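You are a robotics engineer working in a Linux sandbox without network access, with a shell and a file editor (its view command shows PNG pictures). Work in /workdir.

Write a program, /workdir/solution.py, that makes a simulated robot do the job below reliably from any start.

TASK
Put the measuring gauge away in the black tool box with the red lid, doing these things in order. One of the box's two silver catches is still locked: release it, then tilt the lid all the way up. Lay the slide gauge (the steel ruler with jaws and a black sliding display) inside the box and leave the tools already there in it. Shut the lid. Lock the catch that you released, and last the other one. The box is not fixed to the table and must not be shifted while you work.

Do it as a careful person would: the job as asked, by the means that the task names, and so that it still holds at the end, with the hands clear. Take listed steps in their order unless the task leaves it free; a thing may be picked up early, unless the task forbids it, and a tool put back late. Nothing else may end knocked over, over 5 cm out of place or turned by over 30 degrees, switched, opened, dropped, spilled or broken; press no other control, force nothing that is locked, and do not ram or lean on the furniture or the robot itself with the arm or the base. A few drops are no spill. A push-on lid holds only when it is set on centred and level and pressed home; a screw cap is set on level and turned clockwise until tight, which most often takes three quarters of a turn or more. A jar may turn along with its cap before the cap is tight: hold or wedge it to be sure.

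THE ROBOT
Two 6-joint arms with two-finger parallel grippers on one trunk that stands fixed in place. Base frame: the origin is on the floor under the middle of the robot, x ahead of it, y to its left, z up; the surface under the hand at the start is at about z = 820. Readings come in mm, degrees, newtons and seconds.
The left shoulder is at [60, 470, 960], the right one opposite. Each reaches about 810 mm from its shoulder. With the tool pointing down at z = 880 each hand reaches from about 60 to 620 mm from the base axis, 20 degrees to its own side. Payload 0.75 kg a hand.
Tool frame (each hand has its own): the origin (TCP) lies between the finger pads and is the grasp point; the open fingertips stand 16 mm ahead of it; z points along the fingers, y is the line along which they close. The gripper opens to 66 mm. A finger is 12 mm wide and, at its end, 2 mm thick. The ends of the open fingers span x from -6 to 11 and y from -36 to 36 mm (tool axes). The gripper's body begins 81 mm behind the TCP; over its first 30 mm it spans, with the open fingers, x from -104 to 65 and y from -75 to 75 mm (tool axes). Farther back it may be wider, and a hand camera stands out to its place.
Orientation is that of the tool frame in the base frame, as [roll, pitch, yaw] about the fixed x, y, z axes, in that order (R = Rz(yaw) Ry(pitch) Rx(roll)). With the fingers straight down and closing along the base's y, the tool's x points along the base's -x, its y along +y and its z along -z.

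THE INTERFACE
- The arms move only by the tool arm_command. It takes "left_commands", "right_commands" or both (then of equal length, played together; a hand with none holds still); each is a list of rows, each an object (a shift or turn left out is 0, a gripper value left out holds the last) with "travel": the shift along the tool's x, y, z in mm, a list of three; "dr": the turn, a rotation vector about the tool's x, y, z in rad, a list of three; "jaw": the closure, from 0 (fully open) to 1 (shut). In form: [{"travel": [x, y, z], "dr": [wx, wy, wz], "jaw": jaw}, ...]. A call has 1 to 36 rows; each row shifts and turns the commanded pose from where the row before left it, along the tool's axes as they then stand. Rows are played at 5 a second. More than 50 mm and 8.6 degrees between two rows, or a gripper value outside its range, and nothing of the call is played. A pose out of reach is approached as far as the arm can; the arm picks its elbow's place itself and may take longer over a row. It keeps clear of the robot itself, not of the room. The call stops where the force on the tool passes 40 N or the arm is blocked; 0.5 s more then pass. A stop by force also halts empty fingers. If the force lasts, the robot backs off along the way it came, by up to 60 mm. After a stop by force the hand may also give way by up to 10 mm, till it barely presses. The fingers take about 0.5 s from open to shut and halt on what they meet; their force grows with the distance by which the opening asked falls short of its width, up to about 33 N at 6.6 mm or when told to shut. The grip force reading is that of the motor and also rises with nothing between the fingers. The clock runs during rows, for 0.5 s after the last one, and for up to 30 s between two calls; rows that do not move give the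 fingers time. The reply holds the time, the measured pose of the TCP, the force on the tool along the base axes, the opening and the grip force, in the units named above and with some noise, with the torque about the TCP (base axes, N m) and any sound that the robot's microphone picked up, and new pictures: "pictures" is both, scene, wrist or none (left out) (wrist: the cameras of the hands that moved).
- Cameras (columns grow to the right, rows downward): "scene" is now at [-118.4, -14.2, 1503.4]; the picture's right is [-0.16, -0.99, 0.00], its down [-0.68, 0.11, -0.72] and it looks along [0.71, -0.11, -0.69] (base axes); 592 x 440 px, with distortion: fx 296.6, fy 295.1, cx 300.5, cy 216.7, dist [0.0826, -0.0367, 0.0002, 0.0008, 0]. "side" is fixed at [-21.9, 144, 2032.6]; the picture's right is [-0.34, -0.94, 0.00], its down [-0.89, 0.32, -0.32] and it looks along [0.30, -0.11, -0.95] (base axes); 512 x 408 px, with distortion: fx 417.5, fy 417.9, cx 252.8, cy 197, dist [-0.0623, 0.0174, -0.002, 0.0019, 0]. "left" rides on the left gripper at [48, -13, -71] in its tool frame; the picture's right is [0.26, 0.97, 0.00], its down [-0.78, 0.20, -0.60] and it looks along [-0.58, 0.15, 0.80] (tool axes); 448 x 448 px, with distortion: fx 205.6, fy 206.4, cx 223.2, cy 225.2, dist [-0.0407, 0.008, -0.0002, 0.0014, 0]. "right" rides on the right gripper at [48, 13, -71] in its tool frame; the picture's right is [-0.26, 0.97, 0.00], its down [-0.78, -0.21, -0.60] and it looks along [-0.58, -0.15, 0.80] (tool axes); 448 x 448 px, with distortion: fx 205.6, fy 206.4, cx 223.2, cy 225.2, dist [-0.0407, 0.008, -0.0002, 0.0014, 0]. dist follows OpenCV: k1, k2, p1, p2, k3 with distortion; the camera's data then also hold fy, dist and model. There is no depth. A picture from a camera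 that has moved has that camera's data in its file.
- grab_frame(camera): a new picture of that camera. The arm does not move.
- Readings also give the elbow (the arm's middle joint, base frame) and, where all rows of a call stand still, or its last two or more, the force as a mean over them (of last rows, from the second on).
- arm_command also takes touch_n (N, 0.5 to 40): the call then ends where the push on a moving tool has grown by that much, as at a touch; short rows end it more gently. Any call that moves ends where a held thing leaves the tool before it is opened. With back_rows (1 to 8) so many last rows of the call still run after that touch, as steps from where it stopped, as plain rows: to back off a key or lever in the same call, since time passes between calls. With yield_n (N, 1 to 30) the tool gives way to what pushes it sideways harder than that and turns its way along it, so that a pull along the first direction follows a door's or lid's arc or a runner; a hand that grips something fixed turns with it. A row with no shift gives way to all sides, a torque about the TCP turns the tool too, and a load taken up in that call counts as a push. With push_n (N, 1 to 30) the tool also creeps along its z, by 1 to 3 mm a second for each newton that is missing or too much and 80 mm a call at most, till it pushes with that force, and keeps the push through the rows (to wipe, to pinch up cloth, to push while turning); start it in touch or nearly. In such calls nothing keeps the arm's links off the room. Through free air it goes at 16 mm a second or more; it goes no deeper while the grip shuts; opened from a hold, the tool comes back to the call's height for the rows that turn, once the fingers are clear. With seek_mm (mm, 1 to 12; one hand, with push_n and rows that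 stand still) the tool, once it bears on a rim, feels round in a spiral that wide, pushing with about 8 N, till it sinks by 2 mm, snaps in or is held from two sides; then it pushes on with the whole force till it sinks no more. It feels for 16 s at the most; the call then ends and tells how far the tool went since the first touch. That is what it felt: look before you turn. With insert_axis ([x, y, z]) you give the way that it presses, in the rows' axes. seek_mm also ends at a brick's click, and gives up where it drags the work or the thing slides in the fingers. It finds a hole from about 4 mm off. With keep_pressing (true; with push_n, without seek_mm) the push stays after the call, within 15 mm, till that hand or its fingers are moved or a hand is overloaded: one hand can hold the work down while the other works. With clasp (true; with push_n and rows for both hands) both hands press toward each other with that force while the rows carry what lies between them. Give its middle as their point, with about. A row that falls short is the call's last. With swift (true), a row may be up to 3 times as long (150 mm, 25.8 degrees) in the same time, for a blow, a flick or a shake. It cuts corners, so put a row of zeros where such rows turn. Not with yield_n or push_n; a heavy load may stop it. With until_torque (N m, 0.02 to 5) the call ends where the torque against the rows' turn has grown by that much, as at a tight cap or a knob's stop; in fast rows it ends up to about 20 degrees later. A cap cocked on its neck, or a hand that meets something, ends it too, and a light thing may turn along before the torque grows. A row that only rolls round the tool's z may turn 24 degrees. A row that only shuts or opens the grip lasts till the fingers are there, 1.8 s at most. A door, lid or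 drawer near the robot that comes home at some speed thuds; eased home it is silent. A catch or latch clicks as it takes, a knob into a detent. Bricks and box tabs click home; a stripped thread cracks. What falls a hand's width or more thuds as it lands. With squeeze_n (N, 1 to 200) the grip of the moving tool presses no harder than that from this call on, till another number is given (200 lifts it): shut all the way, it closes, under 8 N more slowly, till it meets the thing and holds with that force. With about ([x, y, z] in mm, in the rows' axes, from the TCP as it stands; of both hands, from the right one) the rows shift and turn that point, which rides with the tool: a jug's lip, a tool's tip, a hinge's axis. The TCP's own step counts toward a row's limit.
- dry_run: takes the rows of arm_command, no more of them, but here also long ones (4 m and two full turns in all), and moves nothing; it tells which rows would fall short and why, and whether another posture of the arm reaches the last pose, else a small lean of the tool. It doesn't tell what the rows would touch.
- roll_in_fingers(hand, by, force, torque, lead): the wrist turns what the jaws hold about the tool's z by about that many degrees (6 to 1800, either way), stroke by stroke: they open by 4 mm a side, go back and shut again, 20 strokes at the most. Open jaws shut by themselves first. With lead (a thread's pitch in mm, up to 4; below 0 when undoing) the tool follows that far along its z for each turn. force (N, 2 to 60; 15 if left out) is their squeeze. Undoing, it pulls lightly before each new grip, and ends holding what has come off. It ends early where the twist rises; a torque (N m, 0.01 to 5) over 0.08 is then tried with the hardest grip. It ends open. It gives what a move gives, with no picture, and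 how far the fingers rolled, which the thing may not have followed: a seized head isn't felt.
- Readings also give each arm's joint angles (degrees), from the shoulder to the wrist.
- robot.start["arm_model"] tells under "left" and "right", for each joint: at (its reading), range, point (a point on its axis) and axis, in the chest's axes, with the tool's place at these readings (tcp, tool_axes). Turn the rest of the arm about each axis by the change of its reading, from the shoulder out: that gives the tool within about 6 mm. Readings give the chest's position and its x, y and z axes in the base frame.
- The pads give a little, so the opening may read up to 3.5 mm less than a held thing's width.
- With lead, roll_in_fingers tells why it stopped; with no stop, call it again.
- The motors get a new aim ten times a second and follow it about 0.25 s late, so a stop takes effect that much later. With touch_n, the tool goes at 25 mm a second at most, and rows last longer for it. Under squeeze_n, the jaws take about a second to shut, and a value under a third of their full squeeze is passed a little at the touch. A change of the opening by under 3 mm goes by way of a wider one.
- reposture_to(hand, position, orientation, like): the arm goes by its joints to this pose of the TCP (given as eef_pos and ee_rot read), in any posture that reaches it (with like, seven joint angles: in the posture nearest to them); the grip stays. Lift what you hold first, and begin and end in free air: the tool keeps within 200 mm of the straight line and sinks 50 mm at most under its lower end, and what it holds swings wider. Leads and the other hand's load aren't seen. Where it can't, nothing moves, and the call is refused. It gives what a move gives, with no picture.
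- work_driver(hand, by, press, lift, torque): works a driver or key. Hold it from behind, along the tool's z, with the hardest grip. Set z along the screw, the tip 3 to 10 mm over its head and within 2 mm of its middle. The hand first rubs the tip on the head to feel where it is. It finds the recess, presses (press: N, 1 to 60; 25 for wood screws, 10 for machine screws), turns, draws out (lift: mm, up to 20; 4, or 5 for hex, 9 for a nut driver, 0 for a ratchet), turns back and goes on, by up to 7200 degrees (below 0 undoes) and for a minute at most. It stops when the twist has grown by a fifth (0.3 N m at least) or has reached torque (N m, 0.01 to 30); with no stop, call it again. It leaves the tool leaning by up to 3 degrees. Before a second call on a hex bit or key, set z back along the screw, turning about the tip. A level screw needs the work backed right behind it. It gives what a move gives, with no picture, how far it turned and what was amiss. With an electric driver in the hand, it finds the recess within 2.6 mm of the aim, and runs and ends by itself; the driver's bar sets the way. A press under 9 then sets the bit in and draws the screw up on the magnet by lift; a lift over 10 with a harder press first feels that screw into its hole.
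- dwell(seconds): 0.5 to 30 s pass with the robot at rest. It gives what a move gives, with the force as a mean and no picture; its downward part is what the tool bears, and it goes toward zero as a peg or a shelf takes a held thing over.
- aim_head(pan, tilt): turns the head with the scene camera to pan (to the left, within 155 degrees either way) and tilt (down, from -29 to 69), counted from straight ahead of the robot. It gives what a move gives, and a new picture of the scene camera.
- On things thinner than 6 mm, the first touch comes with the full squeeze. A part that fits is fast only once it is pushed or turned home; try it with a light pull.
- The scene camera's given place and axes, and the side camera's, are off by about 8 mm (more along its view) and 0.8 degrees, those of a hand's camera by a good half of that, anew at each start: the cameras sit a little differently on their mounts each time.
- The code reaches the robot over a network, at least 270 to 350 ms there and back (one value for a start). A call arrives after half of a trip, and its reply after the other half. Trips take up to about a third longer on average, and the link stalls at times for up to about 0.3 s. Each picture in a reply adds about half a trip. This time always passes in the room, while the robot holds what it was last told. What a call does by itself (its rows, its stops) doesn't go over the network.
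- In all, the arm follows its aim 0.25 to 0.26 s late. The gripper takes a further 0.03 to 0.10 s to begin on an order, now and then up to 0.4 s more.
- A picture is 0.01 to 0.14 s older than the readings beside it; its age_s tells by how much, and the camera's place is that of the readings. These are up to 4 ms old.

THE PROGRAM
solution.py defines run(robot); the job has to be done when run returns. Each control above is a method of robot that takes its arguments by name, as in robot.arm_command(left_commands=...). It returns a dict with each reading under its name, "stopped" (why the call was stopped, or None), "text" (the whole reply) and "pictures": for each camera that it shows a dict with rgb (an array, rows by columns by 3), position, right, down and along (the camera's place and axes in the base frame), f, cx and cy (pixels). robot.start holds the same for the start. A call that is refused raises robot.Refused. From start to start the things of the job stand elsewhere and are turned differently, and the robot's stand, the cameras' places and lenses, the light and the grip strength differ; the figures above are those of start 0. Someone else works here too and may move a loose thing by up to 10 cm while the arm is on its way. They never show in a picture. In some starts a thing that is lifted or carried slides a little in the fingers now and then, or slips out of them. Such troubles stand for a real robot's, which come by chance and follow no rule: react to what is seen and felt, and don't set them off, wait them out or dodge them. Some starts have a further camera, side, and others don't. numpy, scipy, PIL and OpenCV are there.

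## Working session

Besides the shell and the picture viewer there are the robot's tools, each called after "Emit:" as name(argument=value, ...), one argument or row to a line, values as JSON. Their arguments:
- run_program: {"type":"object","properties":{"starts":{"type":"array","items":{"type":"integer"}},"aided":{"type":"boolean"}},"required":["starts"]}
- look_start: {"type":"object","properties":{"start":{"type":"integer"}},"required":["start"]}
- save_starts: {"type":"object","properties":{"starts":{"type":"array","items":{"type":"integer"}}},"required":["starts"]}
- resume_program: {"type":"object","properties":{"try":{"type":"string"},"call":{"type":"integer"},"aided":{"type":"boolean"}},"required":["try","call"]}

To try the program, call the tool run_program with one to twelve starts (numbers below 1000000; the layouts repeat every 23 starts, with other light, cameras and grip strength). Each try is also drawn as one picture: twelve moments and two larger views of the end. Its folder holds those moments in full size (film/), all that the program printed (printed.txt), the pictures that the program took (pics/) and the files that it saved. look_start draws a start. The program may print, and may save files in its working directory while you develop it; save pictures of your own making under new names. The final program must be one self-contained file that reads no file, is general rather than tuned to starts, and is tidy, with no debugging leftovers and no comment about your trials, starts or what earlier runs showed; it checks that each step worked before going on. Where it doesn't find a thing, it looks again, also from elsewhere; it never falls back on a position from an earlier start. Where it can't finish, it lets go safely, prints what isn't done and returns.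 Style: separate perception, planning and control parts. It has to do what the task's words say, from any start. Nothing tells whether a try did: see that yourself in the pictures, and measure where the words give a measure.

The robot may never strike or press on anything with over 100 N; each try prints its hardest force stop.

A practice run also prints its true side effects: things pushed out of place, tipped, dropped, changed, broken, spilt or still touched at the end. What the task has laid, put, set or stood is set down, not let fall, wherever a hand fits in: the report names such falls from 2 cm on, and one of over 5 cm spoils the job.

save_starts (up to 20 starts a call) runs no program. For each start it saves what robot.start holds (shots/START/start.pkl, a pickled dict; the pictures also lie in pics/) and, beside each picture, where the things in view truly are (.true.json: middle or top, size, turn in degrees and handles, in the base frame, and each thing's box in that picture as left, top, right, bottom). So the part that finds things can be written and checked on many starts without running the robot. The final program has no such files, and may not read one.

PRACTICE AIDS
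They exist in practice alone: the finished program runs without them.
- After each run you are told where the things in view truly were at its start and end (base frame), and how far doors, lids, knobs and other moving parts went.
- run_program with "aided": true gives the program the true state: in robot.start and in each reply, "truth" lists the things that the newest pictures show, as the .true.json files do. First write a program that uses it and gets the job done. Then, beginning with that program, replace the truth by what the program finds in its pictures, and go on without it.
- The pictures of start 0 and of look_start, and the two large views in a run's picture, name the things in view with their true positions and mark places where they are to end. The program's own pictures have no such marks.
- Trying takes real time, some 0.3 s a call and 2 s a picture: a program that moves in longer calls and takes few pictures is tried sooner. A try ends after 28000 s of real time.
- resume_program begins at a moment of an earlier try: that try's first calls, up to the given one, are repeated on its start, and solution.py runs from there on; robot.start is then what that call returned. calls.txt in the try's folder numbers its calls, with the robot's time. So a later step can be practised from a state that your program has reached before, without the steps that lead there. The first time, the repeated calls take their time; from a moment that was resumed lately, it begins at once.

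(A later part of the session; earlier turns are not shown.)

View /workdir/my/a.png

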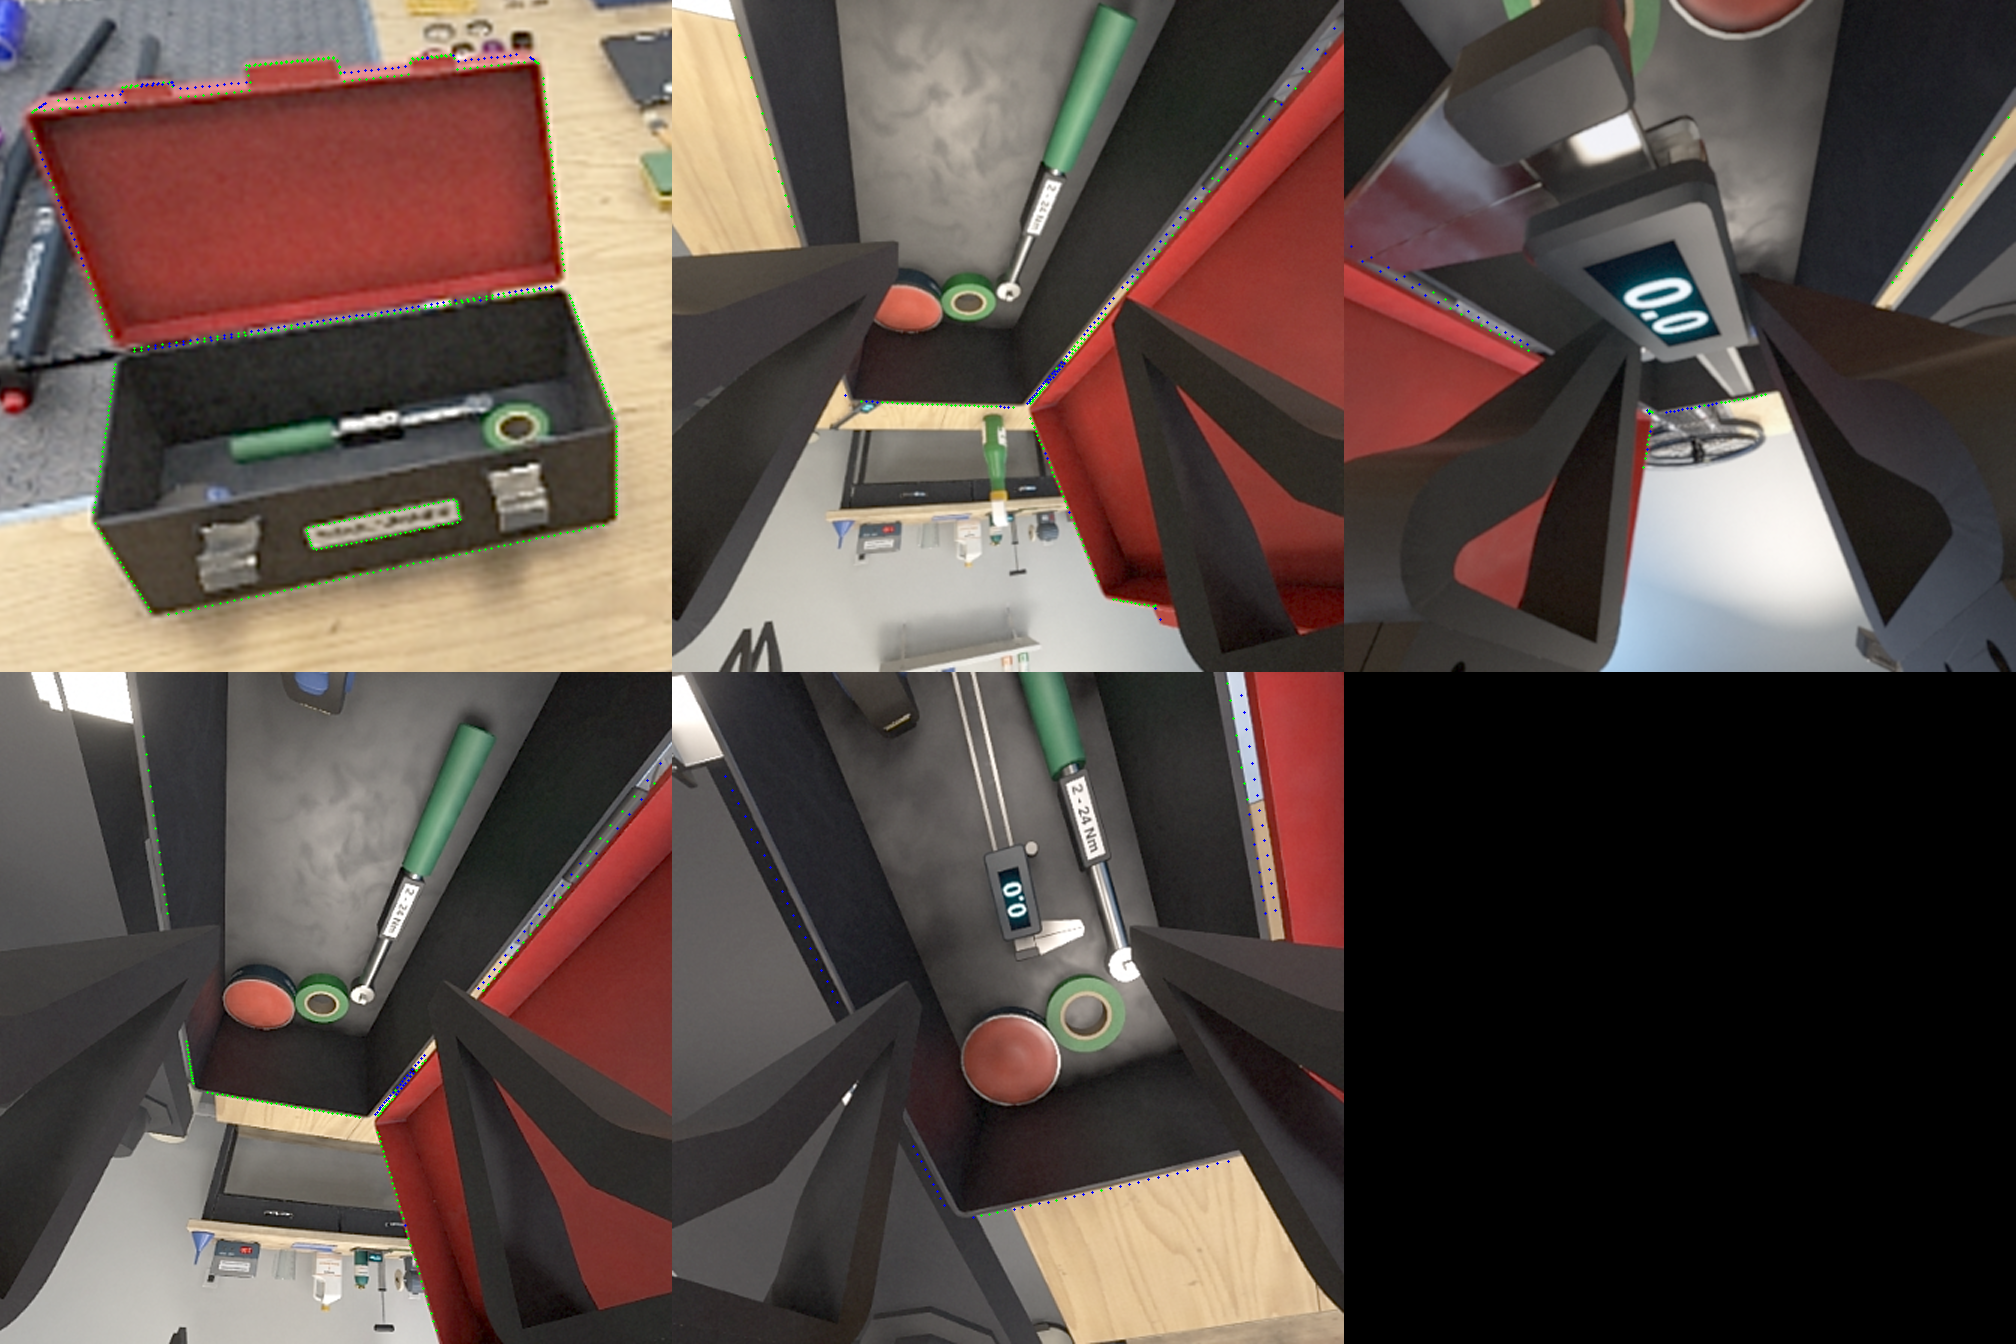

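```bash
cd /workdir && sed -n '/open_lid/,/stow_gauge/p' runs/011_start2/out.txt | cut -c1-125 | sed 's/ 40[0-9],.*//' ; grep shut_lid runs/010_start2/out.txt | cut -c1-125| sed 's/ 40[0-9],.*//'
```

```text
20 open_lid>travel r [-40,-239,194] e [-1.0,0.8,1.1] F [3,-1,4] l70.0 r70.0 t-0.0
    fit_mount [49.6,9.4,-65.7] 0.94
21 open_lid>look VIEW r fit 0.90 256 lid -0.0 jump [-4.1,5.8,-4.5] box [506.7,32.8] 0.2
23 open_lid>travel l [-166,25,154] e [2.9,2.6,-1.0] F [2,-4,6] l70.0 r70.0 t-0.0
24 open_lid>look VIEW l fit 0.85 291 lid -0.0 jump [-0.8,-2.0,0.2] box [506.2,33.1] 0.2
25 open_lid>engage>move l [-144,16,149] e [2.4,2.2,-2.7] F [-6,14,4] l70.0 r70.0 t-0.0
26 open_lid>engage>look VIEW l fit 0.88 273 lid -0.0 jump [-0.0,-0.1,-0.0] box [506.3,33.1] 0.2
27 open_lid>engage>move l [-140,11,150] e [-0.1,0.0,-0.5] F [-6,12,2] l70.0 r70.0 t-0.0
28 open_lid>engage>move l [-112,2,146] e [-0.3,0.8,-0.7] F [-8,13,4] l70.0 r70.0 t-0.0
29 open_lid>engage>move l [-104,-3,146] e [-0.0,-1.1,0.6] F [-7,13,4] l70.0 r70.0 t-0.0
30 open_lid>swing_lid>move l [-103,-1,162] e [-0.2,1.0,-10.4] F [-2,1,-13] l70.0 r70.0 t2.2
31 open_lid>swing_lid>move l [-100,-1,197] e [-0.6,0.2,-1.8] F [0,-1,-14] l70.0 r70.0 t11.6
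32 open_lid>swing_lid>move l [-92,-2,225] e [-0.8,-0.2,0.3] F [-3,1,-13] l70.0 r70.0 t19.4
33 open_lid>lid_seen_by>look VIEW r fit 0.83 207 lid 20.1 jump [-0.0,-0.1,0.1] box [506.3,33.2] 0.2
34 open_lid>engage>move r [-38,-215,192] e [-0.7,0.1,-4.0] F [-12,-3,1] l70.0 r70.0 t20.2
35 open_lid>engage>look VIEW r fit 0.90 204 lid 20.8 jump [0.2,-0.1,0.1] box [506.3,33.2] 0.2
36 open_lid>engage>move r [-36,-209,196] e [1.2,-0.8,-0.2] F [-6,-2,-4] l70.0 r70.0 t20.7
37 open_lid>engage>move r [-38,-179,198] e [-0.7,-0.5,2.0] F [-14,-4,2] l70.0 r70.0 t21.0
38 open_lid>engage>move r [-37,-169,196] e [0.3,1.1,-0.1] F [-15,-6,3] l70.0 r70.0 t21.1
39 open_lid>swing_lid>move l [-97,-1,214] e [-1.2,0.4,2.2] F [2,-3,4] l70.0 r70.0 t16.4
40 open_lid>swing_lid>move l [-97,0,202] e [2.2,1.8,2.2] F [1,3,4] l70.0 r70.0 t14.7
41 open_lid>move l [-163,22,215] e [0.8,-0.3,5.8] F [6,-16,-5] l70.0 r70.0 t14.6
42 open_lid>swing_lid>move r [-19,-168,208] e [-2.6,2.0,-16.0] F [-2,0,-12] l70.0 r70.0 t22.2
43 open_lid>swing_lid>move r [12,-170,245] e [0.9,-0.0,-1.4] F [-2,0,-11] l70.0 r70.0 t39.1
44 open_lid>swing_lid>move r [41,-172,270] e [-0.7,-0.7,5.9] F [-18,-5,0] l70.0 r70.0 t52.2
45 open_lid>swing_lid>move r [75,-171,276] e [-0.2,0.7,1.6] F [-19,-5,0] l70.0 r70.0 t63.1
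46 open_lid>swing_lid>move r [111,-174,278] e [0.6,-1.4,-1.1] F [-18,-5,-1] l70.0 r70.0 t85.4
47 open_lid>swing_lid>move r [146,-173,276] e [-0.1,-0.3,-0.1] F [-19,-7,0] l70.0 r70.0 t97.8
48 open_lid>swing_lid>move r [181,-173,265] e [0.4,0.7,-0.6] F [-23,-7,-1] l70.0 r70.0 t105.0
49 open_lid>move r [146,-234,263] e [1.1,0.7,-2.4] F [23,6,-3] l70.0 r70.0 t105.0
50 open_lid>lid_seen_by>look VIEW r fit 0.60 162 lid 106.5 jump [2.1,-0.1,-4.0] box [505.8,32.8] 0.2
52 open_lid>park l [-213,442,329] e [-2.0,-2.2,5.6] F [1,1,-10] l70.0 r70.0 t105.0
53 open_lid>park r [-214,-502,328] e [-5.5,1.6,4.9] F [12,0,8] l70.0 r70.0 t105.0
54 stow_gauge>look_with_head>head_view VIEW h fit 0.78 494 lid 106.5 jump [-7.5,-3.4,-0.6] box [507.2,33.6] 0.0
55 shut_lid>travel r [146,-235,262] e [0.4,-0.5,-3.5] F [-18,-4,1] l70.0 r70.0 t105.0
56 shut_lid>lid_seen_by>look VIEW r fit 0.61 160 lid 106.6 jump [1.4,0.6,-2.3] box [506.4,32.8] 0.0
58 shut_lid>travel l [-162,25,204] e [2.1,2.5,-6.0] F [1,-2,5] l70.0 r70.0 t105.0
59 shut_lid>engage>move r [161,-213,262] e [-0.9,0.1,-1.8] F [-21,-6,-1] l70.0 r70.0 t105.0
60 shut_lid>engage>look VIEW r fit 0.64 167 lid 106.5 jump [0.1,0.1,-0.2] box [506.4,32.6] 0.1
61 shut_lid>engage>move r [166,-207,264] e [0.8,-0.3,-0.1] F [-21,-5,0] l70.0 r70.0 t105.0
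62 shut_lid>engage>move r [180,-181,264] e [-0.7,0.0,-0.4] F [-22,-7,0] l70.0 r70.0 t105.0
63 shut_lid>engage>move r [185,-173,263] e [0.7,0.6,-0.8] F [-24,-7,-1] l70.0 r70.0 t105.0
64 shut_lid>swing_lid>move r [154,-173,262] e [4.1,-0.3,-13.3] F [27,8,-2] l70.0 r70.0 t100.2
65 shut_lid>swing_lid>move r [115,-173,279] e [2.0,-0.7,-0.3] F [24,6,-3] l70.0 r70.0 t85.8
66 shut_lid>swing_lid>move r [75,-171,277] e [-1.4,0.6,1.9] F [19,6,-3] l70.0 r70.0 t72.0
67 shut_lid>swing_lid>move r [39,-169,262] e [-2.3,1.9,-2.2] F [20,7,-4] l70.0 r70.0 t49.9
68 shut_lid>swing_lid>move r [8,-169,245] e [-1.7,1.5,-1.3] F [15,6,-8] l70.0 r70.0 t38.1
69 shut_lid>swing_lid>move r [-19,-170,226] e [-1.5,-0.2,3.9] F [0,4,3] l70.0 r70.0 t27.6
70 shut_lid>swing_lid>move r [-39,-171,194] e [0.4,-0.7,0.6] F [0,3,3] l70.0 r70.0 t14.6
71 shut_lid>lid_seen_by>look VIEW l fit 0.85 178 lid 14.7 jump [-1.2,0.2,1.1] box [506.8,32.3] 0.1
72 shut_lid>engage>move l [-142,13,203] e [-0.7,-0.8,-1.5] F [-6,14,1] l70.0 r70.0 t14.3
73 shut_lid>engage>look VIEW l fit 0.85 157 lid 14.5 jump [-0.2,0.5,0.3] box [506.6,32.2] 0.1
74 shut_lid>engage>move l [-135,12,203] e [-0.5,0.4,-1.0] F [-7,14,1] l70.0 r70.0 t14.1
75 shut_lid>engage>move l [-105,1,200] e [1.0,0.0,0.1] F [-8,14,2] l70.0 r70.0 t14.0
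76 shut_lid>engage>move l [-99,-1,199] e [0.1,0.2,0.4] F [-9,14,1] l70.0 r70.0 t13.9
77 shut_lid>swing_lid>move l [-96,-3,204] e [-0.5,-1.5,-7.0] F [-2,2,-10] l70.0 r70.0 t13.8
78 shut_lid>swing_lid>move l [-93,-3,215] e [-1.2,-1.8,-8.6] F [-3,0,-13] l70.0 r70.0 t16.5
79 shut_lid>move r [-38,-240,198] e [1.0,0.3,5.0] F [16,3,-6] l70.0 r70.0 t17.0
80 shut_lid>swing_lid>move l [-100,0,200] e [-0.4,1.4,2.3] F [2,-3,4] l70.0 r70.0 t12.2
81 shut_lid>swing_lid>move l [-103,-2,172] e [0.6,-0.3,-0.0] F [3,-4,4] l70.0 r70.0 t4.4
82 shut_lid>swing_lid>move l [-104,-2,149] e [-0.1,-0.1,3.5] F [2,-3,6] l70.0 r70.0 t-0.0
83 shut_lid>move l [-168,21,158] e [1.0,-1.2,3.4] F [6,-15,-7] l70.0 r70.0 t-0.0
85 shut_lid>park l [-214,445,330] e [-2.4,1.2,5.8] F [1,-1,-9] l70.0 r70.0 t-0.0
86 shut_lid>park r [-213,-500,325] e [-4.8,3.3,0.9] F [2,1,-9] l70.0 r70.0 t-0.0
```

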